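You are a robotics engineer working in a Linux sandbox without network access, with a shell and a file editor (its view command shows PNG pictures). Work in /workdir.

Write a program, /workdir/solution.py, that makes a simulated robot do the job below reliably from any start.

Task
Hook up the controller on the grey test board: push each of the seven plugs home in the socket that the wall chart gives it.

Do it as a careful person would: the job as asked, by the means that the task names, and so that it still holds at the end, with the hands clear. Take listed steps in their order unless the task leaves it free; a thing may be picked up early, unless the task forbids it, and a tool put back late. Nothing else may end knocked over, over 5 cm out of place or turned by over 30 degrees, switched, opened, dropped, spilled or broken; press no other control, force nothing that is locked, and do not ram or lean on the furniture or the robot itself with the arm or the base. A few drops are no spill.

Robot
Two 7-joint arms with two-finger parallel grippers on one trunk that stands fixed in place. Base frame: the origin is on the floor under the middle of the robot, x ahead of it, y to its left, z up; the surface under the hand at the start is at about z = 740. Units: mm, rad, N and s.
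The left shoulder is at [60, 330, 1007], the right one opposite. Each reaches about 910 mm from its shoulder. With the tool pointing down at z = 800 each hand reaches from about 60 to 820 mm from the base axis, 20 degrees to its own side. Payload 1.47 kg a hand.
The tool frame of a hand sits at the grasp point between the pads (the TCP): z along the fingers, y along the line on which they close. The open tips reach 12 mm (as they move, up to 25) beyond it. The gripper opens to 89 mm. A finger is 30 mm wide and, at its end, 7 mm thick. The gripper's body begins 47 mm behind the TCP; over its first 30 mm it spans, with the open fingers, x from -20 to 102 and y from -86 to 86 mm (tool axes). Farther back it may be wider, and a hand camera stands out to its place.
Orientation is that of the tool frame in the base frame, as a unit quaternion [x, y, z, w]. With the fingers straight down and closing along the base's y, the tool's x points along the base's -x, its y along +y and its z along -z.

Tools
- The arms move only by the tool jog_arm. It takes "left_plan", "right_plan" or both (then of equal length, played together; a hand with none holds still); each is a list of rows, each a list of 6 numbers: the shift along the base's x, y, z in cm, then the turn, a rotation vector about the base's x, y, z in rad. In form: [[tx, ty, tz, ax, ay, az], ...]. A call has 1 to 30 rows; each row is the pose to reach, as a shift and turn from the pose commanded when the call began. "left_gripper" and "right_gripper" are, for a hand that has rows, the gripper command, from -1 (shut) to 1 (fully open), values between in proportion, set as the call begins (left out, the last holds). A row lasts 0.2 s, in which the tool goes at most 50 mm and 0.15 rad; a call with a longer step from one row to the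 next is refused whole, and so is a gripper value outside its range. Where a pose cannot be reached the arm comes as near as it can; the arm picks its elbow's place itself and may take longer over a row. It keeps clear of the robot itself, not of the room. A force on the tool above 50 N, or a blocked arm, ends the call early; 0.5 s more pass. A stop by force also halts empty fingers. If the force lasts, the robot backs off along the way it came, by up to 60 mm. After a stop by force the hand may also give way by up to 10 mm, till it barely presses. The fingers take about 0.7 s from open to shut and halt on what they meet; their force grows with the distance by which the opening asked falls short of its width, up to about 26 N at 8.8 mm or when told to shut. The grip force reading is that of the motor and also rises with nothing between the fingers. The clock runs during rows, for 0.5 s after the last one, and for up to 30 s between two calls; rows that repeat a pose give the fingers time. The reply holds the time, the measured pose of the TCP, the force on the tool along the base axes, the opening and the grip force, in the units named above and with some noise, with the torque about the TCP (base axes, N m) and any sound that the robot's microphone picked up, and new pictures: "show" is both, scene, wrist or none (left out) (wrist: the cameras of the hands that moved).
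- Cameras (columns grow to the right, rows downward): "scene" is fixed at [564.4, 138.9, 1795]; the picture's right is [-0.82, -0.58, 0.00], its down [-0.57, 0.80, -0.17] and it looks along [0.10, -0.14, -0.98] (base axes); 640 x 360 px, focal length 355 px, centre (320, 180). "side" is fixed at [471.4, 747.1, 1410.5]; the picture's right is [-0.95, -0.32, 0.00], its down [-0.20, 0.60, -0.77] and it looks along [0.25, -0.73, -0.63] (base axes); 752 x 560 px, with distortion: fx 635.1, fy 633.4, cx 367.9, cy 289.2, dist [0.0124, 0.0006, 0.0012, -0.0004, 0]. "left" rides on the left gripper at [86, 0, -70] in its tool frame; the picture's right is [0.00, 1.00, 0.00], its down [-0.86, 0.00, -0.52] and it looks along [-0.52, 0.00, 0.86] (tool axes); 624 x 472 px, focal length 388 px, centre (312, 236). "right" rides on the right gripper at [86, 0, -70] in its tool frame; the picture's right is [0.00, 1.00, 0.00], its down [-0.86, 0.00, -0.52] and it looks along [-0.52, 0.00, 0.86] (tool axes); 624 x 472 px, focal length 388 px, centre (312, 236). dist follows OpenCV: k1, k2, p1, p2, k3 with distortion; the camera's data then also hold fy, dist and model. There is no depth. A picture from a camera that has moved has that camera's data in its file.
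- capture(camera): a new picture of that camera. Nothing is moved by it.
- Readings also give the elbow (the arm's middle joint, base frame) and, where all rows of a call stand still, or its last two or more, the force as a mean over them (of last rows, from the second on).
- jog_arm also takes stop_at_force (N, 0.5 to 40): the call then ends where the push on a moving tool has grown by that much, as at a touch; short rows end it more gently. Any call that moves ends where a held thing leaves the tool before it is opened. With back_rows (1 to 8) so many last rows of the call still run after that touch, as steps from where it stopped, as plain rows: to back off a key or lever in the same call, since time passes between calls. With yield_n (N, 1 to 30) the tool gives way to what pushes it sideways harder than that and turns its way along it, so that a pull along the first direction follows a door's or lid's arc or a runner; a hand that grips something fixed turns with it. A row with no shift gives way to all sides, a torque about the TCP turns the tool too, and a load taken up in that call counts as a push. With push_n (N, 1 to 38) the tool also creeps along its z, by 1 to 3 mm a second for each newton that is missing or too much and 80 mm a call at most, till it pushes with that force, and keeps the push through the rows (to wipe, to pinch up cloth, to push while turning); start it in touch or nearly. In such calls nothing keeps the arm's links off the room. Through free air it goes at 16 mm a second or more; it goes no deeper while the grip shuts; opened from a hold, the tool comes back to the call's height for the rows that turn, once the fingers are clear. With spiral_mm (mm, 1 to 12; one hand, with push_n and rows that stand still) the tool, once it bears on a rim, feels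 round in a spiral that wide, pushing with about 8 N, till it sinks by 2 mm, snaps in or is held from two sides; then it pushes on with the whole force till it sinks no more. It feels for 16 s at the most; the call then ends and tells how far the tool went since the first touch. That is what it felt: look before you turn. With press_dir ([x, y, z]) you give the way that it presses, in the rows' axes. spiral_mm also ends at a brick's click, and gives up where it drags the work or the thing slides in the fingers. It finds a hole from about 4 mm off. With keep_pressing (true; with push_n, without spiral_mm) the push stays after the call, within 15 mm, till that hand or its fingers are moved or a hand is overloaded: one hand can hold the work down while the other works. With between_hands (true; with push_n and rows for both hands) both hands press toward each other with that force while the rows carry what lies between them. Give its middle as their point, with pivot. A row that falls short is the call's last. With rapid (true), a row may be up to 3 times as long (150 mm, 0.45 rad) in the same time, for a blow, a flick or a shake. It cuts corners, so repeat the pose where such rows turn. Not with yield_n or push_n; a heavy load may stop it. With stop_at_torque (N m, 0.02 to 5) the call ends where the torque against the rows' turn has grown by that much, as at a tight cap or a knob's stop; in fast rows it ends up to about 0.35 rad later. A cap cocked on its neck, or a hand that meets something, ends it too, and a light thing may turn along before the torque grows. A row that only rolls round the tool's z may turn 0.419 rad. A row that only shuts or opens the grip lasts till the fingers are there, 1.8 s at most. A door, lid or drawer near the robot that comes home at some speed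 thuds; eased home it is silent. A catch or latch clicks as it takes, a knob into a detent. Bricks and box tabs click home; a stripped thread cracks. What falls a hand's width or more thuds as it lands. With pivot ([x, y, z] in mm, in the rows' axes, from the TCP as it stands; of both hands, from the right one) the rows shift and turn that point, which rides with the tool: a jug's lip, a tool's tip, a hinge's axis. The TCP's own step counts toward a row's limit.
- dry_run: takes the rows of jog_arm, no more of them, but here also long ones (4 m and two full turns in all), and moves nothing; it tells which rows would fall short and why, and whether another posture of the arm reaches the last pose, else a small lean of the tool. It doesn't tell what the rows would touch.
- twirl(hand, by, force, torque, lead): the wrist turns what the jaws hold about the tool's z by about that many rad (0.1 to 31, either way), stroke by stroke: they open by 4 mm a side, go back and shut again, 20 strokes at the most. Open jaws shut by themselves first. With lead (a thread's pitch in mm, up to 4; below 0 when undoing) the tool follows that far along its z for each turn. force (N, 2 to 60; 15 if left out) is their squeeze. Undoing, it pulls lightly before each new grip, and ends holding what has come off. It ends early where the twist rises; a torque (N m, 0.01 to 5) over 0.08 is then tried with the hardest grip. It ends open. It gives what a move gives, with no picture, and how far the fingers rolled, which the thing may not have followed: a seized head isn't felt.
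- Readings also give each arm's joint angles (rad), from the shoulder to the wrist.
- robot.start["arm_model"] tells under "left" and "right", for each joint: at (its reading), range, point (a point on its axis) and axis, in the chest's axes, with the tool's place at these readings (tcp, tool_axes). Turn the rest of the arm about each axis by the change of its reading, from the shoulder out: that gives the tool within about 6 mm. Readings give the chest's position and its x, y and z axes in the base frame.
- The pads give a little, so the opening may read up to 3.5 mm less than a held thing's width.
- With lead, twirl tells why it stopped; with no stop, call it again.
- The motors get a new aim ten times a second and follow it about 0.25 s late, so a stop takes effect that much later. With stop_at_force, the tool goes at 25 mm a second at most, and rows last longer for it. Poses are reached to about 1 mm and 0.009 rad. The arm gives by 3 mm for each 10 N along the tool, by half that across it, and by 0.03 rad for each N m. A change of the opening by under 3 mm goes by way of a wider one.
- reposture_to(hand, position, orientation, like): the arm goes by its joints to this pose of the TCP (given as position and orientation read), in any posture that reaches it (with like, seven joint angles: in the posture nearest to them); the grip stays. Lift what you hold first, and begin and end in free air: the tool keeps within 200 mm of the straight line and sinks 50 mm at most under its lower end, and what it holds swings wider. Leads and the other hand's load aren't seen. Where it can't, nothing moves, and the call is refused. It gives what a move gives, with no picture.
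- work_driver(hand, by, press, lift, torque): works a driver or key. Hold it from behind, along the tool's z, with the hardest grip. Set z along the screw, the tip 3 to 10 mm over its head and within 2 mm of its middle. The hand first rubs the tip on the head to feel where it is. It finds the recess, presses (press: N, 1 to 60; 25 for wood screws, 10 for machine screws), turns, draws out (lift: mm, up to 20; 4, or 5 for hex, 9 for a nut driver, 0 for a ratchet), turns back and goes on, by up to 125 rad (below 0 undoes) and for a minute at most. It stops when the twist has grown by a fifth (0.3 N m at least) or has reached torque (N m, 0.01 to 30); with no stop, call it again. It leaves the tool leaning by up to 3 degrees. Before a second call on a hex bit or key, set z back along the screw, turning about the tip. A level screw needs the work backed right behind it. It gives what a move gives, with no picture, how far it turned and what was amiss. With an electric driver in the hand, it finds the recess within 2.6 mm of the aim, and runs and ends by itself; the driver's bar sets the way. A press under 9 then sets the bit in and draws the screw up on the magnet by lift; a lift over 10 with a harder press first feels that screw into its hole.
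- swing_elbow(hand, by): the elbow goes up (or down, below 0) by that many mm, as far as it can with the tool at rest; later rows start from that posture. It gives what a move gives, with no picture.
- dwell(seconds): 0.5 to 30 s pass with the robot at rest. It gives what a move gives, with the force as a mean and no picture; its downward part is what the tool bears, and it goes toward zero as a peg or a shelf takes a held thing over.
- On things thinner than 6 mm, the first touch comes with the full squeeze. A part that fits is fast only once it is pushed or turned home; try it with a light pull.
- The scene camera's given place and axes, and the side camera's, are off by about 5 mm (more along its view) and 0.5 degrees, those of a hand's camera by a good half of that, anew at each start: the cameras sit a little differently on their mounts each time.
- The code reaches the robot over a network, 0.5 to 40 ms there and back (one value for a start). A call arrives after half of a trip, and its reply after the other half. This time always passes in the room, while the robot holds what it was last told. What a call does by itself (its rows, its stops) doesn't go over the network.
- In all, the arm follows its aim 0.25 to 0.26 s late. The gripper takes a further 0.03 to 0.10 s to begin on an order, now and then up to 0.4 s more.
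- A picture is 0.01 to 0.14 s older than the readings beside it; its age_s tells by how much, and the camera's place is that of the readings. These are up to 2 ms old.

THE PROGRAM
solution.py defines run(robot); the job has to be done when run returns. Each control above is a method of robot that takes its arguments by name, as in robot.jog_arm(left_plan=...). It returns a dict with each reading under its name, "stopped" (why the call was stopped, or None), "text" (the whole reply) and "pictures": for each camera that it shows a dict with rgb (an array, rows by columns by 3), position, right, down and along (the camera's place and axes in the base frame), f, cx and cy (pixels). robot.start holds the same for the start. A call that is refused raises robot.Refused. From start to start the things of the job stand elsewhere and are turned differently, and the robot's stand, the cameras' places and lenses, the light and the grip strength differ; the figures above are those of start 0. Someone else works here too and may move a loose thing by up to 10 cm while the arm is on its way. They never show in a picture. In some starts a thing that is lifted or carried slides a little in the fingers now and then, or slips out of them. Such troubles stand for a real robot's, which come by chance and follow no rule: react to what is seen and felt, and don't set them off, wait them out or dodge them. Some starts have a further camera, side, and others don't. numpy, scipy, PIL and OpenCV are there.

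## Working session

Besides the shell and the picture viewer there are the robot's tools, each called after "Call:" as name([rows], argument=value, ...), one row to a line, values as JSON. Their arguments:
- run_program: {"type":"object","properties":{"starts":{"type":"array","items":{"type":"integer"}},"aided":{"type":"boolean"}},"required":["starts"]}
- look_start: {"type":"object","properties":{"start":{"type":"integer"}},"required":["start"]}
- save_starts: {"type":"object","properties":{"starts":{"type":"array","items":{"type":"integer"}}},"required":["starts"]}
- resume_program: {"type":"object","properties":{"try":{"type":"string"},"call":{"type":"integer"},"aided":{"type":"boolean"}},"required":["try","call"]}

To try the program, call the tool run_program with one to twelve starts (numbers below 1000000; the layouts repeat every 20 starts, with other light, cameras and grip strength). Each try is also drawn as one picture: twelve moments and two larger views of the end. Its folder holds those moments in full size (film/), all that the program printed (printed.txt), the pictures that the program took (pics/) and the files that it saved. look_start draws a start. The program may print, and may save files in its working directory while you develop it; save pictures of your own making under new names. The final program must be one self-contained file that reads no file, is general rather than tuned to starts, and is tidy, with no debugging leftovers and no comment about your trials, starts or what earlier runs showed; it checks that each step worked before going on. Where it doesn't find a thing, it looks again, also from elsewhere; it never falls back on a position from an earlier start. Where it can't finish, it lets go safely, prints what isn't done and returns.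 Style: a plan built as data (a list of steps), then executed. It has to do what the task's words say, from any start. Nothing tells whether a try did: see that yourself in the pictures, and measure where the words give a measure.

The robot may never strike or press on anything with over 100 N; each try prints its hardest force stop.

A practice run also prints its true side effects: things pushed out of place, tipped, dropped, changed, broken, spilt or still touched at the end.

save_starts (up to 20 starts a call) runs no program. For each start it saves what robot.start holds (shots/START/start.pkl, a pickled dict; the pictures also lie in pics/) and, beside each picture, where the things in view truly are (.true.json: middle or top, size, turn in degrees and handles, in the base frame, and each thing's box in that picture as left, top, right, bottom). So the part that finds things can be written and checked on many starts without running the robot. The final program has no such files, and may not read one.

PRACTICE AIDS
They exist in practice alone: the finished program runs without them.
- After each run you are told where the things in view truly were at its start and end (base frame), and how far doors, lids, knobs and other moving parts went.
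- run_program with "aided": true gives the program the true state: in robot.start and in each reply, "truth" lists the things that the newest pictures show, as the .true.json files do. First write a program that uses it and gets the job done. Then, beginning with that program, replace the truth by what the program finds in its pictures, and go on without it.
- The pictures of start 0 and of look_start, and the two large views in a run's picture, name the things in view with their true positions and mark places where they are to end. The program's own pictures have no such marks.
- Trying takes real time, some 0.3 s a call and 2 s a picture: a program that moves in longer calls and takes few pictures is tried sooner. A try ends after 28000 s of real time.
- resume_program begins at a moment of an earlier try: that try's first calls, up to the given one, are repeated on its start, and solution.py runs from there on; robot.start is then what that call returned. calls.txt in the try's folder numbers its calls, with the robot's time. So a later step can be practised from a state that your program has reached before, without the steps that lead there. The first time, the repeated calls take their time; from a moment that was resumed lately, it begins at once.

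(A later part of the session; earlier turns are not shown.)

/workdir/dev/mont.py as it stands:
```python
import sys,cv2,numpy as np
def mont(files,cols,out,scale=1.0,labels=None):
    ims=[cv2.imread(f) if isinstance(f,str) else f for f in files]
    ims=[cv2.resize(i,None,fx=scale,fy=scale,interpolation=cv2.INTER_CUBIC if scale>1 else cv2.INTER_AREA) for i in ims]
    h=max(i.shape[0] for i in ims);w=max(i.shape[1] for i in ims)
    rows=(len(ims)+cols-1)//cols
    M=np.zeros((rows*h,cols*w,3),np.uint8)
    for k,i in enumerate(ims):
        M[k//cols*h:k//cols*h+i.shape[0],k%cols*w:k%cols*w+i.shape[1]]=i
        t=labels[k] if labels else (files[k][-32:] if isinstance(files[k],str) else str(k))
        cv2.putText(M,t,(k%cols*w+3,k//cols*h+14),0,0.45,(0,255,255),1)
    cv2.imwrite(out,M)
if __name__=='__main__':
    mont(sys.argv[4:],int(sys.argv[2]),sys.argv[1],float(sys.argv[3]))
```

Call:
run_program(starts=[13,3,19], aided=true)

```text
start 13: the program ran to its end; ended at 601 s after 344 calls; force stops 0; side effects: none; picture: runs/009_start13/film.png
truly, at the start (base frame, mm): red lead middle [635.0, 236.0, 749.0]; red lead plug middle [640.0, 206.0, 751.0], turned -85.0 degrees; yellow lead middle [565.0, 215.0, 751.0]; yellow lead plug middle [639.0, 151.0, 751.0], turned -95.0 degrees; green lead middle [504.0, 197.0, 750.0]; green lead plug middle [595.0, 102.0, 750.0], turned -105.0 degrees; purple lead middle [510.0, -97.0, 750.0]; purple lead plug middle [602.0, 21.0, 750.0], turned -83.0 degrees; blue lead middle [535.0, -126.0, 747.0]; blue lead plug middle [564.0, -13.0, 750.0], turned -90.0 degrees; orange lead middle [572.0, -157.0, 752.0]; orange lead plug middle [580.0, -71.0, 750.0], turned -87.0 degrees; black lead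 middle [648.0, -160.0, 751.0]; black lead plug middle [602.0, -133.0, 750.0], turned -82.0 degrees; lithium cell middle [533.0, -377.0, 775.0], turned -90.0 degrees; lithium cell middle [599.0, -377.0, 775.0], turned -90.0 degrees
truly, at the end (base frame, mm): red lead middle [652.0, 190.0, 753.0]; red lead plug middle [689.0, 132.0, 765.0], turned -90.0 degrees; yellow lead middle [598.0, 168.0, 755.0]; yellow lead plug middle [689.0, 86.0, 765.0], turned -90.0 degrees; green lead middle [554.0, 211.0, 755.0]; green lead plug middle [689.0, 178.0, 765.0], turned -90.0 degrees; purple lead middle [555.0, -98.0, 753.0]; purple lead plug middle [689.0, -6.0, 765.0], turned -90.0 degrees; blue lead middle [578.0, -150.0, 751.0]; blue lead plug middle [689.0, -98.0, 765.0], turned -90.0 degrees; orange lead middle [638.0, -85.0, 757.0]; orange lead plug middle [689.0, 40.0, 765.0], turned -90.0 degrees; black lead middle [674.0, -119.0, 757.0]; black lead plug middle [689.0, -52.0, 766.0], turned -90.0 degrees; yellow nut driver middle [558.0, 463.0, 809.0], turned -90.0 degrees; lithium cell middle [533.0, -377.0, 775.0], turned -90.0 degrees
2.8) [-118.99 -111.53    3.48]
    held 184 left gap 13.9 in_hand [-10.64   0.    22.5 ] tipz 3.2
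    sight 187 [-0.18 -0.26 -0.  ]
    SCAN orange left (0,-2:-0.3,-0.8,-2.9) (0,-1:0.3,-0.3,0.4) (0,0:2.3,-0.2,0.4) (0,1:0.5,-0.1,0.4) (0,2:2.9,-0.3,0.8) (0,3:-0.4,0.5,2.9) (-2,0.5:0.5,-0.5,0.8) (-1,0.5:2.1,-0.2,0.5) (1,0.5:3.3,-0.2,0.6) (2,0.5:0.1,-0.1,0.8)
    push 210 True [-5.84  2.23 -0.9 ]  | [ 9.96 -0.07 -0.3 ] snap | [ 9.66  0.03 -0.5 ] 
    survey 214 home ['gre', 'ora', 'red', 'yel'] unl {} bla(-97,-173,9) blu(-135,-54,-1) pur(-126,-13,6)
214 t=372.1 plug_in:black:6
    grip 220 (-11, 2.8) [ -95.51 -172.22    8.86]
    held 224 right gap 17.1 in_hand [-10.39   0.    21.41] tipz 2.1
    sight 227 [ 1.38 -1.06  0.  ]
    SCAN black right (0,-2:-0.8,-0.2,-2.9) (0,-1:-0.7,0.7,0.9) (0,0:-0.2,0.4,0.4) (0,1:-0.1,-0.6,0.1) (0,2:-0.9,-0.6,1.0) (0,3:-0.3,0.7,2.0) (-2,0.5:0.5,-2.9,0.5) (-1,0.5:0.5,-1.3,0.8) (1,0.5:0.6,1.6,0.4) (2,0.5:0.6,1.6,0.3)
    push 250 False [-5.97 -0.45  0.98]  | [ 1.23  1.95 -1.82]  | [-3.57  1.15 -2.02] 
    push 253 False [-4.57 -0.65 -0.52]  | [ 1.03  1.05 -1.52]  | [-4.97  0.05 -0.42] 
    push 256 True [-5.17 -1.85  0.68]  | [10.53  0.45  1.68] snap | [10.43  0.45  1.58] 
    survey 260 home ['bla', 'gre', 'ora', 'red', 'yel'] unl {} blu(-134,-54,-0) pur(-124,-12,6)
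260 t=458.8 plug_in:blue:7
    grip 262 (-11, 2.8) [-134.19  -53.27    0.22]
    held 266 right gap 13.9 in_hand [-9.72  0.   21.51] tipz 2.2
    sight 269 [ 0.4  -0.63 -0.  ]
    SCAN blue right (0,-2:-1.1,0.3,-2.3) (0,-1:-0.4,-0.2,0.4) (0,0:-0.5,0.0,0.4) (0,1:-0.5,-0.2,0.5) (0,2:2.3,-0.4,0.5) (0,3:-1.0,-0.2,3.8) (-2,0.5:-0.8,-0.2,0.6) (-1,0.5:-0.9,-0.8,0.9) (1,0.5:2.3,-0.3,0.4) (2,0.5:-0.9,3.0,0.5)
    push 292 True [-5.69 -0.48  0.18]  | [ 9.11 -0.18  0.18] snap | [ 8.81 -0.08  0.08] 
    survey 300 home ['bla', 'blu', 'gre', 'ora', 'red', 'yel'] unl {} pur(-125,-12,7)
300 t=527.3 plug_in:purple:5
    grip 302 (-8, 2.8) [-124.74  -11.77    7.46]
    held 306 right gap 14.1 in_hand [-8.61  0.   22.2 ] tipz 2.9
    sight 309 [ 0.58 -0.78 -0.  ]
    SCAN purple right (0,-2:-1.1,-0.3,-2.3) (0,-1:-1.0,0.1,0.5) (0,0:-0.2,-0.2,-0.1) (0,1:2.6,-0.1,-0.0) (0,2:-0.5,-0.0,0.3) (0,3:-1.0,0.2,4.5) (-2,0.5:-1.3,-2.5,0.4) (-1,0.5:1.9,-0.1,0.6) (1,0.5:-0.2,0.1,0.0) (2,0.5:-0.9,3.1,1.0)
    push 332 True [-4.91 -0.03 -0.31]  | [ 8.99 -0.13 -0.11] snap | [ 8.79 -0.03 -0.31] 
    survey 340 home ['bla', 'blu', 'gre', 'ora', 'pur', 'red', 'yel'] unl {} 
All seven plugs are home.
cpu 28

start 3: the program ran to its end; ended at 611 s after 357 calls; force stops 0; side effects: none; picture: runs/009_start3/film.png
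truly, at the start (base frame, mm): red lead middle [632.0, 334.0, 749.0]; red lead plug middle [633.0, 306.0, 751.0], turned -84.0 degrees; yellow lead middle [564.0, 305.0, 751.0]; yellow lead plug middle [632.0, 226.0, 751.0], turned -99.0 degrees; green lead middle [501.0, 288.0, 750.0]; green lead plug middle [579.0, 188.0, 750.0], turned -94.0 degrees; purple lead middle [508.0, 7.0, 750.0]; purple lead plug middle [591.0, 137.0, 750.0], turned -83.0 degrees; blue lead middle [545.0, -16.0, 747.0]; blue lead plug middle [589.0, 98.0, 750.0], turned -91.0 degrees; orange lead middle [573.0, -54.0, 753.0]; orange lead plug middle [580.0, 21.0, 750.0], turned -98.0 degrees; black lead middle [659.0, -62.0, 751.0]; black lead plug middle [642.0, -37.0, 750.0], turned -86.0 degrees; lithium cell middle [533.0, -277.0, 775.0], turned -90.0 degrees; lithium cell middle [599.0, -277.0, 775.0], turned -90.0 degrees
truly, at the end (base frame, mm): red lead middle [652.0, 290.0, 756.0]; red lead plug middle [689.0, 232.0, 765.0], turned -90.0 degrees; yellow lead middle [598.0, 269.0, 755.0]; yellow lead plug middle [689.0, 186.0, 765.0], turned -91.0 degrees; green lead middle [555.0, 310.0, 754.0]; green lead plug middle [689.0, 278.0, 765.0], turned -90.0 degrees; purple lead middle [555.0, 1.0, 755.0]; purple lead plug middle [689.0, 94.0, 765.0], turned -90.0 degrees; blue lead middle [578.0, -49.0, 751.0]; blue lead plug middle [689.0, 2.0, 765.0], turned -90.0 degrees; orange lead middle [639.0, 15.0, 760.0]; orange lead plug middle [689.0, 140.0, 765.0], turned -90.0 degrees; black lead middle [675.0, -9.0, 753.0]; black lead plug middle [689.0, 48.0, 765.0], turned -90.0 degrees; lithium cell middle [533.0, -341.0, 775.0], turned -90.0 degrees; lithium cell middle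 [533.0, -277.0, 775.0], turned -90.0 degrees
in:orange:4 plug_in:blue:7 plug_in:purple:5
188 t=326.9 press_home:black
    held 192 left gap 17.2 in_hand [-12.34   0.    19.33] tipz 14.0
    survey 203 home ['bla', 'gre', 'red', 'yel'] unl {} blu(-111,-43,-0) ora(-120,-119,-8) pur(-109,-4,7)
203 t=349.2 plug_in:orange:4
    grip 205 (-11, 2.8) [-119.6  -119.47   -8.45]
    held 209 left gap 13.9 in_hand [-11.21   0.    22.13] tipz 2.8
    sight 212 [ 0.36 -0.03 -0.  ]
    SCAN orange left (0,-2:-0.6,-0.2,-2.3) (0,-1:0.2,-0.3,0.1) (0,0:-0.1,-0.6,0.0) (0,1:2.1,-0.3,0.1) (0,2:0.1,-0.3,0.2) (0,3:-0.3,0.3,4.3) (-2,0.5:0.0,-0.3,0.1) (-1,0.5:-0.0,-0.3,0.4) (1,0.5:3.4,-0.2,0.3) (2,0.5:-0.3,2.1,0.1)
    push 235 True [-5.84 -0.06  1.08]  | [ 9.66 -0.66  0.08] snap | [ 9.56 -0.56 -0.02] 
    survey 239 home ['bla', 'gre', 'ora', 'red', 'yel'] unl {} blu(-111,-43,-1) pur(-109,-4,7)
239 t=415.5 plug_in:blue:7
    grip 241 (-11, 2.8) [-110.22  -42.69   -0.93]
    held 245 left gap 13.7 in_hand [-10.22   0.    23.29] tipz 4.0
    sight 248 [0.26 0.09 0.  ]
    SCAN blue left (0,-2:-0.6,-0.6,-2.0) (0,-1:-0.3,0.5,-1.9) (0,0:3.3,-0.2,0.9) (0,1:2.9,-0.5,0.8) (0,2:-0.4,0.0,1.4) (0,3:-0.3,0.2,3.5) (-2,0.5:-0.2,-0.6,0.8) (-1,0.5:-0.7,-2.5,-0.1) (1,0.5:1.2,-0.5,0.7) (2,0.5:-0.5,2.7,0.9)
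    push 271 True [-4.81  0.32  0.32]  | [ 9.89 -0.38  0.42] snap | [ 9.59 -0.38  0.12] 
    survey 279 home ['blu', 'gre', 'ora', 'red', 'yel'] unl {'black': np.float64(-11.8)} pur(-109,-4,7)
    PLAN press_home:black plug_in:purple:5
279 t=487.4 press_home:black
    held 283 left gap 17.2 in_hand [-12.81   0.    18.59] tipz 13.2
    survey 294 home ['bla', 'blu', 'gre', 'ora', 'yel'] unl {'red': np.float64(-11.7)} pur(-109,-4,7)
    PLAN press_home:red plug_in:purple:5
294 t=508.9 press_home:red
    held 298 left gap 21.9 in_hand [-13.48   0.    18.48] tipz 13.2
    survey 309 home ['bla', 'blu', 'gre', 'ora', 'red', 'yel'] unl {} pur(-108,-4,7)
309 t=530.9 plug_in:purple:5
    grip 311 (-11, 2.8) [-107.72   -3.73    7.16]
    held 315 left gap 14.0 in_hand [-10.89   0.    22.93] tipz 3.6
    sight 318 [ 0.58 -0.22 -0.  ]
    SCAN purple left (0,-2:-0.7,0.2,-2.2) (0,-1:0.1,-0.0,0.6) (0,0:-0.0,-0.0,0.5) (0,1:0.1,-0.0,0.4) (0,2:3.2,-0.0,0.6) (0,3:-0.5,-0.6,3.4) (-2,0.5:-0.0,-0.0,0.8) (-1,0.5:-0.0,-0.1,0.6) (1,0.5:2.4,0.1,0.5) (2,0.5:-0.2,-0.0,0.8)
    push 341 True [-5.67  1.93 -0.32]  | [9.83 0.03 0.28] snap | [ 9.43  0.03 -0.02] 
    survey 353 home ['blu', 'gre', 'ora', 'pur', 'red', 'yel'] unl {} 
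    PLAN 
Not plugged in: black
cpu 27

start 19: the program ran to its end; ended at 607 s after 362 calls; force stops 0; side effects: none; picture: runs/009_start19/film.png
truly, at the start (base frame, mm): red lead middle [626.0, 190.0, 749.0]; red lead plug middle [608.0, 173.0, 751.0], turned -87.0 degrees; yellow lead middle [550.0, 169.0, 751.0]; yellow lead plug middle [600.0, 96.0, 751.0], turned -91.0 degrees; green lead middle [492.0, 138.0, 750.0]; green lead plug middle [554.0, 22.0, 750.0], turned -103.0 degrees; purple lead middle [513.0, -146.0, 750.0]; purple lead plug middle [606.0, -23.0, 750.0], turned -82.0 degrees; blue lead middle [545.0, -179.0, 747.0]; blue lead plug middle [602.0, -75.0, 750.0], turned -82.0 degrees; orange lead middle [593.0, -188.0, 752.0]; orange lead plug middle [639.0, -109.0, 750.0], turned -97.0 degrees; black lead middle [656.0, -195.0, 751.0]; black lead plug middle [632.0, -157.0, 750.0], turned -88.0 degrees; yellow nut driver middle [558.0, 413.0, 809.0], turned -90.0 degrees; lithium cell middle [533.0, -427.0, 775.0], turned -90.0 degrees
truly, at the end (base frame, mm): red lead middle [653.0, 139.0, 754.0]; red lead plug middle [689.0, 82.0, 765.0], turned -90.0 degrees; yellow lead middle [598.0, 120.0, 756.0]; yellow lead plug middle [689.0, 36.0, 765.0], turned -90.0 degrees; green lead middle [553.0, 163.0, 755.0]; green lead plug middle [689.0, 128.0, 765.0], turned -90.0 degrees; purple lead middle [556.0, -148.0, 753.0]; purple lead plug middle [689.0, -56.0, 765.0], turned -90.0 degrees; blue lead middle [580.0, -192.0, 750.0]; blue lead plug middle [689.0, -148.0, 765.0], turned -90.0 degrees; orange lead middle [634.0, -138.0, 759.0]; orange lead plug middle [689.0, -10.0, 765.0], turned -90.0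 degrees; black lead middle [660.0, -187.0, 756.0]; black lead plug middle [644.0, -160.0, 751.0], turned -110.0 degrees; yellow nut driver middle [558.0, 413.0, 809.0], turned -90.0 degrees; lithium cell middle [533.0, -427.0, 775.0], turned -90.0 degrees
.16 -0.  ]
    SCAN green left (0,-2:0.5,0.2,-1.9) (0,-1:1.8,-0.6,0.0) (0,0:0.5,0.9,-0.2) (0,1:4.2,-0.4,0.1) (0,2:0.9,-0.3,2.5) (0,3:0.8,-0.3,2.5) (-2,0.5:1.5,-0.6,0.3) (-1,0.5:1.3,-0.5,0.2) (1,0.5:4.5,-0.3,0.1) (2,0.5:0.6,1.9,1.1)
    push 165 True [-5.41  0.32  0.74]  | [11.09 -0.58 -0.06] snap | [10.89 -0.48 -0.16] 
    survey 169 home ['gre', 'red', 'yel'] unl {} bla(-68,-148,1) blu(-97,-66,7) ora(-61,-100,-8) pur(-93,-14,8)
169 t=305.2 set_aside:black:[-100, -175, 0]
    grip 175 (-11, 2.8) [ -66.98 -147.11    1.55]
    held 179 right gap 17.3 in_hand [-11.51   0.    21.05] tipz 1.6
    survey 202 home ['gre', 'red', 'yel'] unl {} blu(-96,-65,7) ora(-60,-99,-7) pur(-92,-14,8)
    PLAN plug_in:blue:7 plug_in:purple:5 plug_in:orange:4
202 t=351.8 plug_in:blue:7
    grip 204 (-11, 2.8) [-95.68 -64.01   8.34]
    held 208 right gap 14.1 in_hand [-9.94  0.   21.1 ] tipz 1.6
    sight 211 [ 0.77 -0.3   0.  ]
    SCAN blue right (0,-2:-1.0,0.3,-2.6) (0,-1:-0.5,0.4,-0.6) (0,0:-0.8,-0.7,0.8) (0,1:-0.8,-0.5,0.6) (0,2:-0.7,-0.8,0.5) (0,3:-1.1,1.4,4.7) (-2,0.5:-0.9,-0.9,0.5) (-1,0.5:2.7,-0.6,0.5) (1,0.5:1.6,-0.6,0.3) (2,0.5:-1.1,3.1,-0.2)
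    push 234 True [-7.07 -0.75  0.9 ]  | [ 9.03 -0.35 -0.1 ] snap | [ 8.83 -0.55 -0.2 ] 
    survey 254 home ['blu', 'gre', 'red', 'yel'] unl {} ora(-59,-99,-7) pur(-92,-14,9)
254 t=436.6 plug_in:purple:5
    grip 256 (-11, 2.8) [-92.41 -13.21   8.43]
    held 260 right gap 13.8 in_hand [-11.28   0.    22.02] tipz 2.5
    sight 263 [ 0.3 -0.4 -0. ]
    SCAN purple right (0,-2:-0.7,0.2,-1.6) (0,-1:-0.1,-0.5,0.3) (0,0:-0.5,-0.1,-1.2) (0,1:2.7,-0.6,0.6) (0,2:-0.6,1.3,3.0) (0,3:-0.7,-0.5,1.0) (-2,0.5:-0.5,-0.8,0.8) (-1,0.5:-0.6,-3.0,0.7) (1,0.5:-0.3,-0.5,0.8) (2,0.5:-0.7,3.6,-0.3)
    push 286 True [-6.74  0.56  0.07]  | [ 9.46 -0.34  0.17] snap | [ 9.36 -0.44  0.07] 
    survey 306 home ['blu', 'gre', 'pur', 'red', 'yel'] unl {} ora(-60,-99,-7)
306 t=518.3 plug_in:orange:4
    grip 308 (-11, 2.8) [-60.35 -98.29  -6.85]
    held 312 right gap 13.8 in_hand [-11.13   0.    21.78] tipz 2.3
    sight 315 [-0.1  -0.47 -0.  ]
    SCAN orange right (0,-2:-0.4,-0.9,-1.8) (0,-1:-0.0,-0.4,0.5) (0,0:0.5,0.6,-0.6) (0,1:-0.0,-0.4,0.7) (0,2:-1.0,0.6,2.3) (0,3:-0.1,-0.6,1.5) (-2,0.5:-0.3,-1.7,1.4) (-1,0.5:0.2,-0.6,1.3) (1,0.5:0.3,-0.5,1.4) (2,0.5:-0.6,2.9,-0.6)
    push 338 True [-5.81 -0.67  0.52]  | [ 9.59 -0.37  0.62] snap | [ 9.19 -0.27  0.22] 
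    survey 358 home ['blu', 'gre', 'ora', 'pur', 'red', 'yel'] unl {} 
Not plugged in: black
cpu 32
```

```bash
cd /workdir; for s in 13 3 19; do echo "=== $s"; cat runs/009_start$s/printed.txt | cut -c1-260; done
```

```text
=== 13
0 t=0.0 find_sockets:None
6 t=7.8 read_chart:None
10 t=16.5 calibrate:left
     left [698.36  40.43 763.9 ] 0.01 [ 0.38  1.76 -1.19]
22 t=34.2 calibrate:right
     right [699.21  40.83 763.91] 0.04 [ 0.15  3.59 -0.31]
38 t=59.7 survey:None
    survey 40 home [] unl {} bla(-96,-173,8) blu(-134,-54,0) gre(-104,62,-16) ora(-118,-112,0) pur(-96,-19,7) red(-58,166,6) yel(-60,111,-5)
    PLAN set_aside:green:[-150, 50, 0] plug_in:yellow:3 plug_in:red:2 plug_in:green:1 set_aside:purple:[-125, -12, 0] plug_in:orange:4 plug_in:black:6 plug_in:blue:7 plug_in:purple:5
40 t=61.9 set_aside:green:[-150, 50, 0]
    grip 42 (-11, 2.8) [-103.73   62.56  -15.15]
    held 46 right gap 13.9 in_hand [-11.37   0.    21.81] tipz 2.5
    survey 53 home [] unl {} bla(-96,-173,8) blu(-134,-54,-1) gre(-149,48,-21) ora(-118,-112,0) pur(-96,-19,7) red(-58,166,5) yel(-60,111,-5)
    PLAN plug_in:yellow:3 plug_in:red:2 plug_in:green:1 set_aside:purple:[-125, -12, 0] plug_in:orange:4 plug_in:black:6 plug_in:blue:7 plug_in:purple:5
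53 t=82.2 plug_in:yellow:3
    grip 59 (-11, 2.8) [-60.22 110.72  -4.41]
    held 63 left gap 21.9 in_hand [-11.45   0.    21.  ] tipz 2.7
    sight 66 [ 0.78 -0.5  -0.  ]
    SCAN yellow left (0,-2:-1.2,-0.4,-3.1) (0,-1:-0.5,0.7,0.8) (0,0:0.1,-0.5,-0.4) (0,1:-0.2,0.9,-0.1) (0,2:-0.7,-0.9,2.5) (0,3:-0.7,-0.3,3.1) (-2,0.5:-0.8,-2.1,0.5) (-1,0.5:-0.1,-0.5,-0.1) (1,0.5:-0.6,1.1,0.4) (2,0.5:-0.5,1.7,0.7)
    push 89 True [-6.48 -0.93  0.6 ]  | [ 9.32 -0.33  0.4 ] snap | [ 9.02 -0.23  0.2 ] 
    survey 93 home ['yel'] unl {} bla(-97,-173,8) blu(-135,-54,-1) gre(-150,47,-22) ora(-119,-112,-0) pur(-97,-19,7) red(-59,166,6)
93 t=153.3 plug_in:red:2
    grip 95 (-11, 2.8) [-59.34 165.75   5.54]
    held 99 left gap 22.3 in_hand [-11.16   0.    22.4 ] tipz 4.1
    sight 102 [ 0.38 -0.51 -0.  ]
    SCAN red left (0,-2:-0.9,-0.7,-2.1) (0,-1:0.2,0.5,-0.5) (0,0:-0.3,0.8,-0.3) (0,1:-0.1,0.1,0.8) (0,2:0.3,-0.9,1.8) (0,3:1.7,0.3,1.5) (-2,0.5:-0.5,-2.3,1.3) (-1,0.5:-0.2,-1.2,1.5) (1,0.5:0.0,0.8,1.1) (2,0.5:-0.1,1.5,-0.2)
    push 125 True [-5.57  1.08 -0.1 ]  | [9.93 0.08 0.6 ] snap | [ 9.63 -0.02  0.4 ] 
    survey 129 home ['red', 'yel'] unl {} bla(-97,-173,9) blu(-135,-54,-1) gre(-150,48,-21) ora(-119,-111,4) pur(-97,-19,8)
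129 t=217.4 plug_in:green:1
    grip 131 (-8, 2.8) [-149.67   47.72  -21.28]
    held 135 left gap 14.0 in_hand [-7.72  0.   22.41] tipz 3.1
    sight 138 [ 0.3  -0.11 -0.  ]
    SCAN green left (0,-2:-1.0,-0.4,-1.6) (0,-1:-0.8,0.1,-2.3) (0,0:2.9,-0.1,1.0) (0,1:-0.3,-0.3,1.3) (0,2:2.3,-0.4,1.2) (0,3:-0.5,-0.1,2.0) (-2,0.5:2.1,-0.2,1.7) (-1,0.5:0.2,-1.8,0.3) (1,0.5:-0.5,-0.3,1.7) (2,0.5:-0.7,3.6,-0.7)
    push 161 True [-5.12 -1.42  1.09]  | [10.18 -0.32  0.59] snap | [ 9.88 -0.22  0.39] 
    survey 165 home ['gre', 'red', 'yel'] unl {} bla(-97,-173,8) blu(-135,-55,-0) ora(-118,-111,4) pur(-97,-19,8)
165 t=284.1 set_aside:purple:[-125, -12, 0]
    grip 167 (-11, 2.8) [-96.63 -18.93   7.18]
    held 171 left gap 14.0 in_hand [-11.58   0.    21.7 ] tipz 2.4
    survey 178 home ['gre', 'red', 'yel'] unl {} bla(-97,-173,8) blu(-135,-54,1) ora(-119,-112,1) pur(-126,-12,5)
178 t=303.3 plug_in:orange:4
    grip 180 (-11, 2.8) [-118.99 -111.53    3.48]
    held 184 left gap 13.9 in_hand [-10.64   0.    22.5 ] tipz 3.2
    sight 187 [-0.18 -0.26 -0.  ]
    SCAN orange left (0,-2:-0.3,-0.8,-2.9) (0,-1:0.3,-0.3,0.4) (0,0:2.3,-0.2,0.4) (0,1:0.5,-0.1,0.4) (0,2:2.9,-0.3,0.8) (0,3:-0.4,0.5,2.9) (-2,0.5:0.5,-0.5,0.8) (-1,0.5:2.1,-0.2,0.5) (1,0.5:3.3,-0.2,0.6) (2,0.5:0.1,-0.1,0.8)
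    push 210 True [-5.84  2.23 -0.9 ]  | [ 9.96 -0.07 -0.3 ] snap | [ 9.66  0.03 -0.5 ] 
    survey 214 home ['gre', 'ora', 'red', 'yel'] unl {} bla(-97,-173,9) blu(-135,-54,-1) pur(-126,-13,6)
214 t=372.1 plug_in:black:6
    grip 220 (-11, 2.8) [ -95.51 -172.22    8.86]
    held 224 right gap 17.1 in_hand [-10.39   0.    21.41] tipz 2.1
    sight 227 [ 1.38 -1.06  0.  ]
    SCAN black right (0,-2:-0.8,-0.2,-2.9) (0,-1:-0.7,0.7,0.9) (0,0:-0.2,0.4,0.4) (0,1:-0.1,-0.6,0.1) (0,2:-0.9,-0.6,1.0) (0,3:-0.3,0.7,2.0) (-2,0.5:0.5,-2.9,0.5) (-1,0.5:0.5,-1.3,0.8) (1,0.5:0.6,1.6,0.4) (2,0.5:0.6,1.6,0.3)
    push 250 False [-5.97 -0.45  0.98]  | [ 1.23  1.95 -1.82]  | [-3.57  1.15 -2.02] 
    push 253 False [-4.57 -0.65 -0.52]  | [ 1.03  1.05 -1.52]  | [-4.97  0.05 -0.42] 
    push 256 True [-5.17 -1.85  0.68]  | [10.53  0.45  1.68] snap | [10.43  0.45  1.58] 
    survey 260 home ['bla', 'gre', 'ora', 'red', 'yel'] unl {} blu(-134,-54,-0) pur(-124,-12,6)
260 t=458.8 plug_in:blue:7
    grip 262 (-11, 2.8) [-134.19  -53.27    0.22]
    held 266 right gap 13.9 in_hand [-9.72  0.   21.51] tipz 2.2
    sight 269 [ 0.4  -0.63 -0.  ]
    SCAN blue right (0,-2:-1.1,0.3,-2.3) (0,-1:-0.4,-0.2,0.4) (0,0:-0.5,0.0,0.4) (0,1:-0.5,-0.2,0.5) (0,2:2.3,-0.4,0.5) (0,3:-1.0,-0.2,3.8) (-2,0.5:-0.8,-0.2,0.6) (-1,0.5:-0.9,-0.8,0.9) (1,0.5:2.3,-0.3,0.4) (2,0.5:-0.9,3.0,0.5)
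    push 292 True [-5.69 -0.48  0.18]  | [ 9.11 -0.18  0.18] snap | [ 8.81 -0.08  0.08] 
    survey 300 home ['bla', 'blu', 'gre', 'ora', 'red', 'yel'] unl {} pur(-125,-12,7)
300 t=527.3 plug_in:purple:5
    grip 302 (-8, 2.8) [-124.74  -11.77    7.46]
    held 306 right gap 14.1 in_hand [-8.61  0.   22.2 ] tipz 2.9
    sight 309 [ 0.58 -0.78 -0.  ]
    SCAN purple right (0,-2:-1.1,-0.3,-2.3) (0,-1:-1.0,0.1,0.5) (0,0:-0.2,-0.2,-0.1) (0,1:2.6,-0.1,-0.0) (0,2:-0.5,-0.0,0.3) (0,3:-1.0,0.2,4.5) (-2,0.5:-1.3,-2.5,0.4) (-1,0.5:1.9,-0.1,0.6) (1,0.5:-0.2,0.1,0.0) (2,0.5:-0.9,3.1,1.0)
    push 332 True [-4.91 -0.03 -0.31]  | [ 8.99 -0.13 -0.11] snap | [ 8.79 -0.03 -0.31] 
    survey 340 home ['bla', 'blu', 'gre', 'ora', 'pur', 'red', 'yel'] unl {} 
All seven plugs are home.
cpu 28
=== 3
0 t=0.0 find_sockets:None
6 t=8.2 read_chart:None
10 t=16.3 calibrate:left
     left [697.69 140.29 763.89] -0.01 [ 1.28 -0.04 -3.09]
22 t=33.5 calibrate:right
     right [698.18 140.93 763.9 ] 0.02 [-0.89  2.04 -0.6 ]
38 t=58.3 survey:None
    survey 40 home [] unl {} bla(-57,-177,3) blu(-110,-42,-1) gre(-120,48,-4) ora(-119,-119,-9) pur(-108,-3,7) red(-66,165,6) yel(-66,86,-10)
    PLAN plug_in:green:1 plug_in:yellow:3 plug_in:red:2 plug_in:black:6 plug_in:orange:4 plug_in:blue:7 plug_in:purple:5
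40 t=60.5 plug_in:green:1
    grip 46 (-11, 2.8) [-120.04   47.32   -3.74]
    held 50 left gap 13.8 in_hand [-10.97   0.    22.53] tipz 3.2
    sight 53 [ 0.52 -0.24 -0.  ]
    SCAN green left (0,-2:-0.8,-0.4,-2.2) (0,-1:-0.3,-0.0,0.9) (0,0:-0.8,0.2,-1.8) (0,1:-0.7,-0.2,1.0) (0,2:2.5,0.0,1.2) (0,3:-0.9,-0.3,3.9) (-2,0.5:-0.1,-0.1,1.1) (-1,0.5:-0.8,-3.1,-1.1) (1,0.5:-0.1,-0.1,1.0) (2,0.5:-0.9,3.4,-0.2)
    push 76 True [-5.55  0.15  0.98]  | [9.25 0.15 0.38] snap | [9.05 0.05 0.08] 
    survey 80 home ['gre'] unl {} bla(-57,-178,3) blu(-110,-43,-1) ora(-119,-119,-8) pur(-108,-4,7) red(-66,165,6) yel(-66,85,-9)
80 t=134.1 plug_in:yellow:3
    grip 82 (-11, 2.8) [-66.23  85.22  -9.01]
    held 86 left gap 22.2 in_hand [-11.85   0.    21.31] tipz 3.0
    sight 89 [ 0.63 -0.16 -0.  ]
    SCAN yellow left (0,-2:-0.8,-0.6,-1.7) (0,-1:-0.9,0.2,-2.3) (0,0:0.2,0.8,0.8) (0,1:0.7,-0.7,0.9) (0,2:-0.3,0.1,1.0) (0,3:-0.7,0.4,3.3) (-2,0.5:-0.7,-2.0,0.7) (-1,0.5:-0.1,-1.3,1.0) (1,0.5:-0.3,0.5,1.0) (2,0.5:-0.8,2.7,-0.4)
    push 112 True [-6.57 -0.43  0.7 ]  | [ 9.43 -0.23  0.3 ] snap | [ 9.13 -0.23  0.  ] 
    survey 116 home ['gre', 'yel'] unl {} bla(-57,-178,4) blu(-111,-43,-2) ora(-120,-119,-8) pur(-108,-4,7) red(-65,163,14)
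116 t=197.5 plug_in:red:2
    grip 118 (-11, 2.8) [-64.96 163.78  14.03]
    held 122 left gap 22.2 in_hand [-11.35   0.    21.35] tipz 3.0
    sight 125 [ 0.22 -0.23 -0.  ]
    SCAN red left (0,-2:-0.7,0.0,-2.4) (0,-1:-0.5,0.4,0.3) (0,0:1.2,-0.2,0.0) (0,1:1.2,-0.2,0.2) (0,2:-0.5,0.2,0.6) (0,3:-0.5,-0.3,4.3) (-2,0.5:-0.6,-2.5,-0.0) (-1,0.5:1.1,-0.2,0.7) (1,0.5:1.6,0.2,0.6) (2,0.5:-0.5,2.7,0.3)
    push 148 True [-5.67 -0.36  0.06]  | [ 9.63 -0.16 -0.04] snap | [ 9.43 -0.06 -0.24] 
    survey 152 home ['gre', 'red', 'yel'] unl {} bla(-59,-178,3) blu(-110,-43,-1) ora(-120,-119,-9) pur(-108,-4,7)
152 t=264.0 plug_in:black:6
    grip 154 (-11, 2.8) [ -61.7  -178.05    3.44]
    held 158 left gap 16.9 in_hand [-11.63   0.    21.73] tipz 2.4
    sight 161 [-3.87 -0.55 -0.  ]
    SCAN black left (0,-2:-0.9,-1.0,-2.4) (0,-1:-1.0,1.2,-0.3) (0,0:-0.7,0.2,0.4) (0,1:-0.7,-0.3,0.5) (0,2:0.6,-0.1,0.5) (0,3:-0.5,-0.5,2.9) (-2,0.5:-0.7,-2.2,0.9) (-1,0.5:-0.5,-0.3,1.0) (1,0.5:0.1,0.7,0.7) (2,0.5:0.2,1.3,0.3)
    push 184 True [-6.08 -0.14 -1.02]  | [9.32 0.16 0.08] snap | [ 9.02  0.16 -0.22] 
    survey 188 home ['gre', 'red', 'yel'] unl {'black': np.float64(-12.0)} blu(-111,-43,-1) ora(-120,-119,-9) pur(-109,-4,7)
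    PLAN press_home:black plug_in:orange:4 plug_in:blue:7 plug_in:purple:5
188 t=326.9 press_home:black
    held 192 left gap 17.2 in_hand [-12.34   0.    19.33] tipz 14.0
    survey 203 home ['bla', 'gre', 'red', 'yel'] unl {} blu(-111,-43,-0) ora(-120,-119,-8) pur(-109,-4,7)
203 t=349.2 plug_in:orange:4
    grip 205 (-11, 2.8) [-119.6  -119.47   -8.45]
    held 209 left gap 13.9 in_hand [-11.21   0.    22.13] tipz 2.8
    sight 212 [ 0.36 -0.03 -0.  ]
    SCAN orange left (0,-2:-0.6,-0.2,-2.3) (0,-1:0.2,-0.3,0.1) (0,0:-0.1,-0.6,0.0) (0,1:2.1,-0.3,0.1) (0,2:0.1,-0.3,0.2) (0,3:-0.3,0.3,4.3) (-2,0.5:0.0,-0.3,0.1) (-1,0.5:-0.0,-0.3,0.4) (1,0.5:3.4,-0.2,0.3) (2,0.5:-0.3,2.1,0.1)
    push 235 True [-5.84 -0.06  1.08]  | [ 9.66 -0.66  0.08] snap | [ 9.56 -0.56 -0.02] 
    survey 239 home ['bla', 'gre', 'ora', 'red', 'yel'] unl {} blu(-111,-43,-1) pur(-109,-4,7)
239 t=415.5 plug_in:blue:7
    grip 241 (-11, 2.8) [-110.22  -42.69   -0.93]
    held 245 left gap 13.7 in_hand [-10.22   0.    23.29] tipz 4.0
    sight 248 [0.26 0.09 0.  ]
    SCAN blue left (0,-2:-0.6,-0.6,-2.0) (0,-1:-0.3,0.5,-1.9) (0,0:3.3,-0.2,0.9) (0,1:2.9,-0.5,0.8) (0,2:-0.4,0.0,1.4) (0,3:-0.3,0.2,3.5) (-2,0.5:-0.2,-0.6,0.8) (-1,0.5:-0.7,-2.5,-0.1) (1,0.5:1.2,-0.5,0.7) (2,0.5:-0.5,2.7,0.9)
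    push 271 True [-4.81  0.32  0.32]  | [ 9.89 -0.38  0.42] snap | [ 9.59 -0.38  0.12] 
    survey 279 home ['blu', 'gre', 'ora', 'red', 'yel'] unl {'black': np.float64(-11.8)} pur(-109,-4,7)
    PLAN press_home:black plug_in:purple:5
279 t=487.4 press_home:black
    held 283 left gap 17.2 in_hand [-12.81   0.    18.59] tipz 13.2
    survey 294 home ['bla', 'blu', 'gre', 'ora', 'yel'] unl {'red': np.float64(-11.7)} pur(-109,-4,7)
    PLAN press_home:red plug_in:purple:5
294 t=508.9 press_home:red
    held 298 left gap 21.9 in_hand [-13.48   0.    18.48] tipz 13.2
    survey 309 home ['bla', 'blu', 'gre', 'ora', 'red', 'yel'] unl {} pur(-108,-4,7)
309 t=530.9 plug_in:purple:5
    grip 311 (-11, 2.8) [-107.72   -3.73    7.16]
    held 315 left gap 14.0 in_hand [-10.89   0.    22.93] tipz 3.6
    sight 318 [ 0.58 -0.22 -0.  ]
    SCAN purple left (0,-2:-0.7,0.2,-2.2) (0,-1:0.1,-0.0,0.6) (0,0:-0.0,-0.0,0.5) (0,1:0.1,-0.0,0.4) (0,2:3.2,-0.0,0.6) (0,3:-0.5,-0.6,3.4) (-2,0.5:-0.0,-0.0,0.8) (-1,0.5:-0.0,-0.1,0.6) (1,0.5:2.4,0.1,0.5) (2,0.5:-0.2,-0.0,0.8)
    push 341 True [-5.67  1.93 -0.32]  | [9.83 0.03 0.28] snap | [ 9.43  0.03 -0.02] 
    survey 353 home ['blu', 'gre', 'ora', 'pur', 'red', 'yel'] unl {} 
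    PLAN 
Not plugged in: black
cpu 27
=== 19
0 t=0.0 find_sockets:None
6 t=8.2 read_chart:None
10 t=16.4 calibrate:left
     left [697.38  -9.51 764.  ] -0.06 [-0.76 -1.03  2.02]
26 t=39.5 calibrate:right
     right [698.25  -8.79 763.7 ] 0.33 [ 1.84  1.3  -6.16]
42 t=65.0 survey:None
    survey 44 home [] unl {} bla(-66,-148,1) blu(-96,-65,7) gre(-144,33,-15) ora(-59,-99,-7) pur(-92,-13,8) red(-90,183,2) yel(-99,107,-0)
    PLAN set_aside:yellow:[-138, 125, 0] plug_in:red:2 plug_in:yellow:3 plug_in:green:1 set_aside:black:[-100, -175, 0] plug_in:blue:7 plug_in:purple:5 plug_in:orange:4 plug_in:black:6
44 t=67.3 set_aside:yellow:[-138, 125, 0]
    grip 46 (-11, 2.8) [-97.53 106.49  -0.29]
    held 50 right gap 21.9 in_hand [-10.01   0.    21.  ] tipz 2.5
    survey 57 home [] unl {} bla(-66,-148,1) blu(-96,-65,7) gre(-143,33,-12) ora(-60,-99,-7) pur(-92,-14,9) red(-90,182,3) yel(-131,120,-6)
57 t=88.0 plug_in:red:2
    grip 63 (-11, 6.5) [-89.58 182.61   2.88]
    held 67 left gap 21.9 in_hand [-10.44   0.    23.9 ] tipz 5.7
    sight 70 [-0.49 -0.46 -0.  ]
    SCAN red left (0,-2:1.4,0.7,-0.7) (0,-1:1.5,-0.8,-1.9) (0,0:3.0,0.2,-0.2) (0,1:3.1,0.3,-0.6) (0,2:1.2,0.3,3.6) (0,3:1.3,-0.5,2.6) (-2,0.5:1.2,-2.4,0.2) (-1,0.5:1.6,-1.0,-0.5) (1,0.5:1.6,1.7,-0.2) (2,0.5:1.6,1.7,0.3)
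    push 93 True [-7.14 -0.06  2.  ]  | [11.36 -0.06  0.2 ] snap | [11.26  0.14  0.1 ] 
    survey 97 home ['red'] unl {} bla(-68,-148,0) blu(-97,-65,7) gre(-144,33,-14) ora(-61,-99,-8) pur(-93,-14,8) yel(-134,114,-11)
97 t=166.8 plug_in:yellow:3
    grip 99 (-8, 2.8) [-133.46  113.78  -10.1 ]
    held 103 left gap 22.3 in_hand [-7.57  0.   21.17] tipz 3.0
    sight 106 [ 0.21 -0.05  0.  ]
    SCAN yellow left (0,-2:0.8,0.4,-2.4) (0,-1:1.4,-0.6,0.2) (0,0:1.3,-0.1,-0.1) (0,1:2.4,0.1,-0.0) (0,2:1.0,0.4,0.8) (0,3:1.1,-0.0,3.5) (-2,0.5:1.3,-1.4,0.4) (-1,0.5:1.7,-0.8,0.4) (1,0.5:1.3,0.8,0.5) (2,0.5:1.8,1.2,0.5)
    push 129 True [-5.76  0.03 -0.47]  | [11.24 -0.47  0.03] snap | [11.04 -0.37 -0.07] 
    survey 133 home ['red', 'yel'] unl {} bla(-68,-148,1) blu(-97,-65,8) gre(-144,33,-14) ora(-61,-99,-7) pur(-93,-14,8)
133 t=235.4 plug_in:green:1
    grip 135 (-11, 2.8) [-144.17   32.87  -13.39]
    held 139 left gap 14.0 in_hand [-11.51   0.    21.77] tipz 2.6
    sight 142 [-1.2   0.16 -0.  ]
    SCAN green left (0,-2:0.5,0.2,-1.9) (0,-1:1.8,-0.6,0.0) (0,0:0.5,0.9,-0.2) (0,1:4.2,-0.4,0.1) (0,2:0.9,-0.3,2.5) (0,3:0.8,-0.3,2.5) (-2,0.5:1.5,-0.6,0.3) (-1,0.5:1.3,-0.5,0.2) (1,0.5:4.5,-0.3,0.1) (2,0.5:0.6,1.9,1.1)
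    push 165 True [-5.41  0.32  0.74]  | [11.09 -0.58 -0.06] snap | [10.89 -0.48 -0.16] 
    survey 169 home ['gre', 'red', 'yel'] unl {} bla(-68,-148,1) blu(-97,-66,7) ora(-61,-100,-8) pur(-93,-14,8)
169 t=305.2 set_aside:black:[-100, -175, 0]
    grip 175 (-11, 2.8) [ -66.98 -147.11    1.55]
    held 179 right gap 17.3 in_hand [-11.51   0.    21.05] tipz 1.6
    survey 202 home ['gre', 'red', 'yel'] unl {} blu(-96,-65,7) ora(-60,-99,-7) pur(-92,-14,8)
    PLAN plug_in:blue:7 plug_in:purple:5 plug_in:orange:4
202 t=351.8 plug_in:blue:7
    grip 204 (-11, 2.8) [-95.68 -64.01   8.34]
    held 208 right gap 14.1 in_hand [-9.94  0.   21.1 ] tipz 1.6
    sight 211 [ 0.77 -0.3   0.  ]
    SCAN blue right (0,-2:-1.0,0.3,-2.6) (0,-1:-0.5,0.4,-0.6) (0,0:-0.8,-0.7,0.8) (0,1:-0.8,-0.5,0.6) (0,2:-0.7,-0.8,0.5) (0,3:-1.1,1.4,4.7) (-2,0.5:-0.9,-0.9,0.5) (-1,0.5:2.7,-0.6,0.5) (1,0.5:1.6,-0.6,0.3) (2,0.5:-1.1,3.1,-0.2)
    push 234 True [-7.07 -0.75  0.9 ]  | [ 9.03 -0.35 -0.1 ] snap | [ 8.83 -0.55 -0.2 ] 
    survey 254 home ['blu', 'gre', 'red', 'yel'] unl {} ora(-59,-99,-7) pur(-92,-14,9)
254 t=436.6 plug_in:purple:5
    grip 256 (-11, 2.8) [-92.41 -13.21   8.43]
    held 260 right gap 13.8 in_hand [-11.28   0.    22.02] tipz 2.5
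    sight 263 [ 0.3 -0.4 -0. ]
    SCAN purple right (0,-2:-0.7,0.2,-1.6) (0,-1:-0.1,-0.5,0.3) (0,0:-0.5,-0.1,-1.2) (0,1:2.7,-0.6,0.6) (0,2:-0.6,1.3,3.0) (0,3:-0.7,-0.5,1.0) (-2,0.5:-0.5,-0.8,0.8) (-1,0.5:-0.6,-3.0,0.7) (1,0.5:-0.3,-0.5,0.8) (2,0.5:-0.7,3.6,-0.3)
    push 286 True [-6.74  0.56  0.07]  | [ 9.46 -0.34  0.17] snap | [ 9.36 -0.44  0.07] 
    survey 306 home ['blu', 'gre', 'pur', 'red', 'yel'] unl {} ora(-60,-99,-7)
306 t=518.3 plug_in:orange:4
    grip 308 (-11, 2.8) [-60.35 -98.29  -6.85]
    held 312 right gap 13.8 in_hand [-11.13   0.    21.78] tipz 2.3
    sight 315 [-0.1  -0.47 -0.  ]
    SCAN orange right (0,-2:-0.4,-0.9,-1.8) (0,-1:-0.0,-0.4,0.5) (0,0:0.5,0.6,-0.6) (0,1:-0.0,-0.4,0.7) (0,2:-1.0,0.6,2.3) (0,3:-0.1,-0.6,1.5) (-2,0.5:-0.3,-1.7,1.4) (-1,0.5:0.2,-0.6,1.3) (1,0.5:0.3,-0.5,1.4) (2,0.5:-0.6,2.9,-0.6)
    push 338 True [-5.81 -0.67  0.52]  | [ 9.59 -0.37  0.62] snap | [ 9.19 -0.27  0.22] 
    survey 358 home ['blu', 'gre', 'ora', 'pur', 'red', 'yel'] unl {} 
Not plugged in: black
cpu 32
```

```bash
cd /workdir && ls runs/009_start19/c*.jpg | tr '\n' ' ' | sed 's#runs/009_start19/##g'; echo; ls runs/009_start3/c*.jpg | tr '\n' ' ' | sed 's#runs/009_start3/##g'; R=runs/009_start19; python3 dev/mont.py /tmp/m.png 3 1 $R/c175_right.jpg $R/c18[0-9]_*.jpg $R/c19[0-9]_*.jpg $R/c20[0-2]_*.jpg;  R=runs/009_start3; python3 dev/mont.py /tmp/m2.png 3 1 $R/c154_*.jpg $R/c188_*.jpg $R/c294_*.jpg $R/c34[2-9]_*.jpg $R/c35*.jpg
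```

```text
c006_right.jpg c008_right.jpg c016_left.jpg c018_left.jpg c020_left.jpg c022_left.jpg c032_right.jpg c034_right.jpg c036_right.jpg c038_right.jpg c044_right.jpg c046_right.jpg c051_right.jpg c057_right.jpg c063_left.jpg c068_left.jpg c070_left.jpg c097_left.jpg c099_left.jpg c104_left.jpg c106_left.jpg c133_left.jpg c135_left.jpg c140_left.jpg c142_left.jpg c169_left.jpg c175_right.jpg c180_right.jpg c186_right.jpg c188_right.jpg c190_right.jpg c196_left.jpg c202_right.jpg c204_right.jpg c209_right.jpg c211_right.jpg c238_right.jpg c240_right.jpg c242_right.jpg c248_left.jpg c254_right.jpg c256_right.jpg c261_right.jpg c263_right.jpg c290_right.jpg c292_right.jpg c294_right.jpg c300_left.jpg c306_right.jpg c308_right.jpg c313_right.jpg c315_right.jpg c342_right.jpg c344_right.jpg c346_right.jpg c352_left.jpg c358_right.jpg 
c006_left.jpg c008_left.jpg c012_left.jpg c014_left.jpg c016_left.jpg c018_left.jpg c028_right.jpg c030_right.jpg c032_right.jpg c034_right.jpg c040_right.jpg c046_left.jpg c051_left.jpg c053_left.jpg c080_left.jpg c082_left.jpg c087_left.jpg c089_left.jpg c116_left.jpg c118_left.jpg c123_left.jpg c125_left.jpg c152_left.jpg c154_left.jpg c159_left.jpg c161_left.jpg c188_left.jpg c193_left.jpg c199_left.jpg c201_left.jpg c203_left.jpg c205_left.jpg c210_left.jpg c212_left.jpg c239_left.jpg c241_left.jpg c246_left.jpg c248_left.jpg c275_left.jpg c277_left.jpg c279_left.jpg c284_left.jpg c290_left.jpg c292_left.jpg c294_left.jpg c299_left.jpg c305_left.jpg c307_left.jpg c309_left.jpg c311_left.jpg c316_left.jpg c318_left.jpg c345_left.jpg c347_left.jpg c349_left.jpg c351_left.jpg c353_left.jpg 
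```

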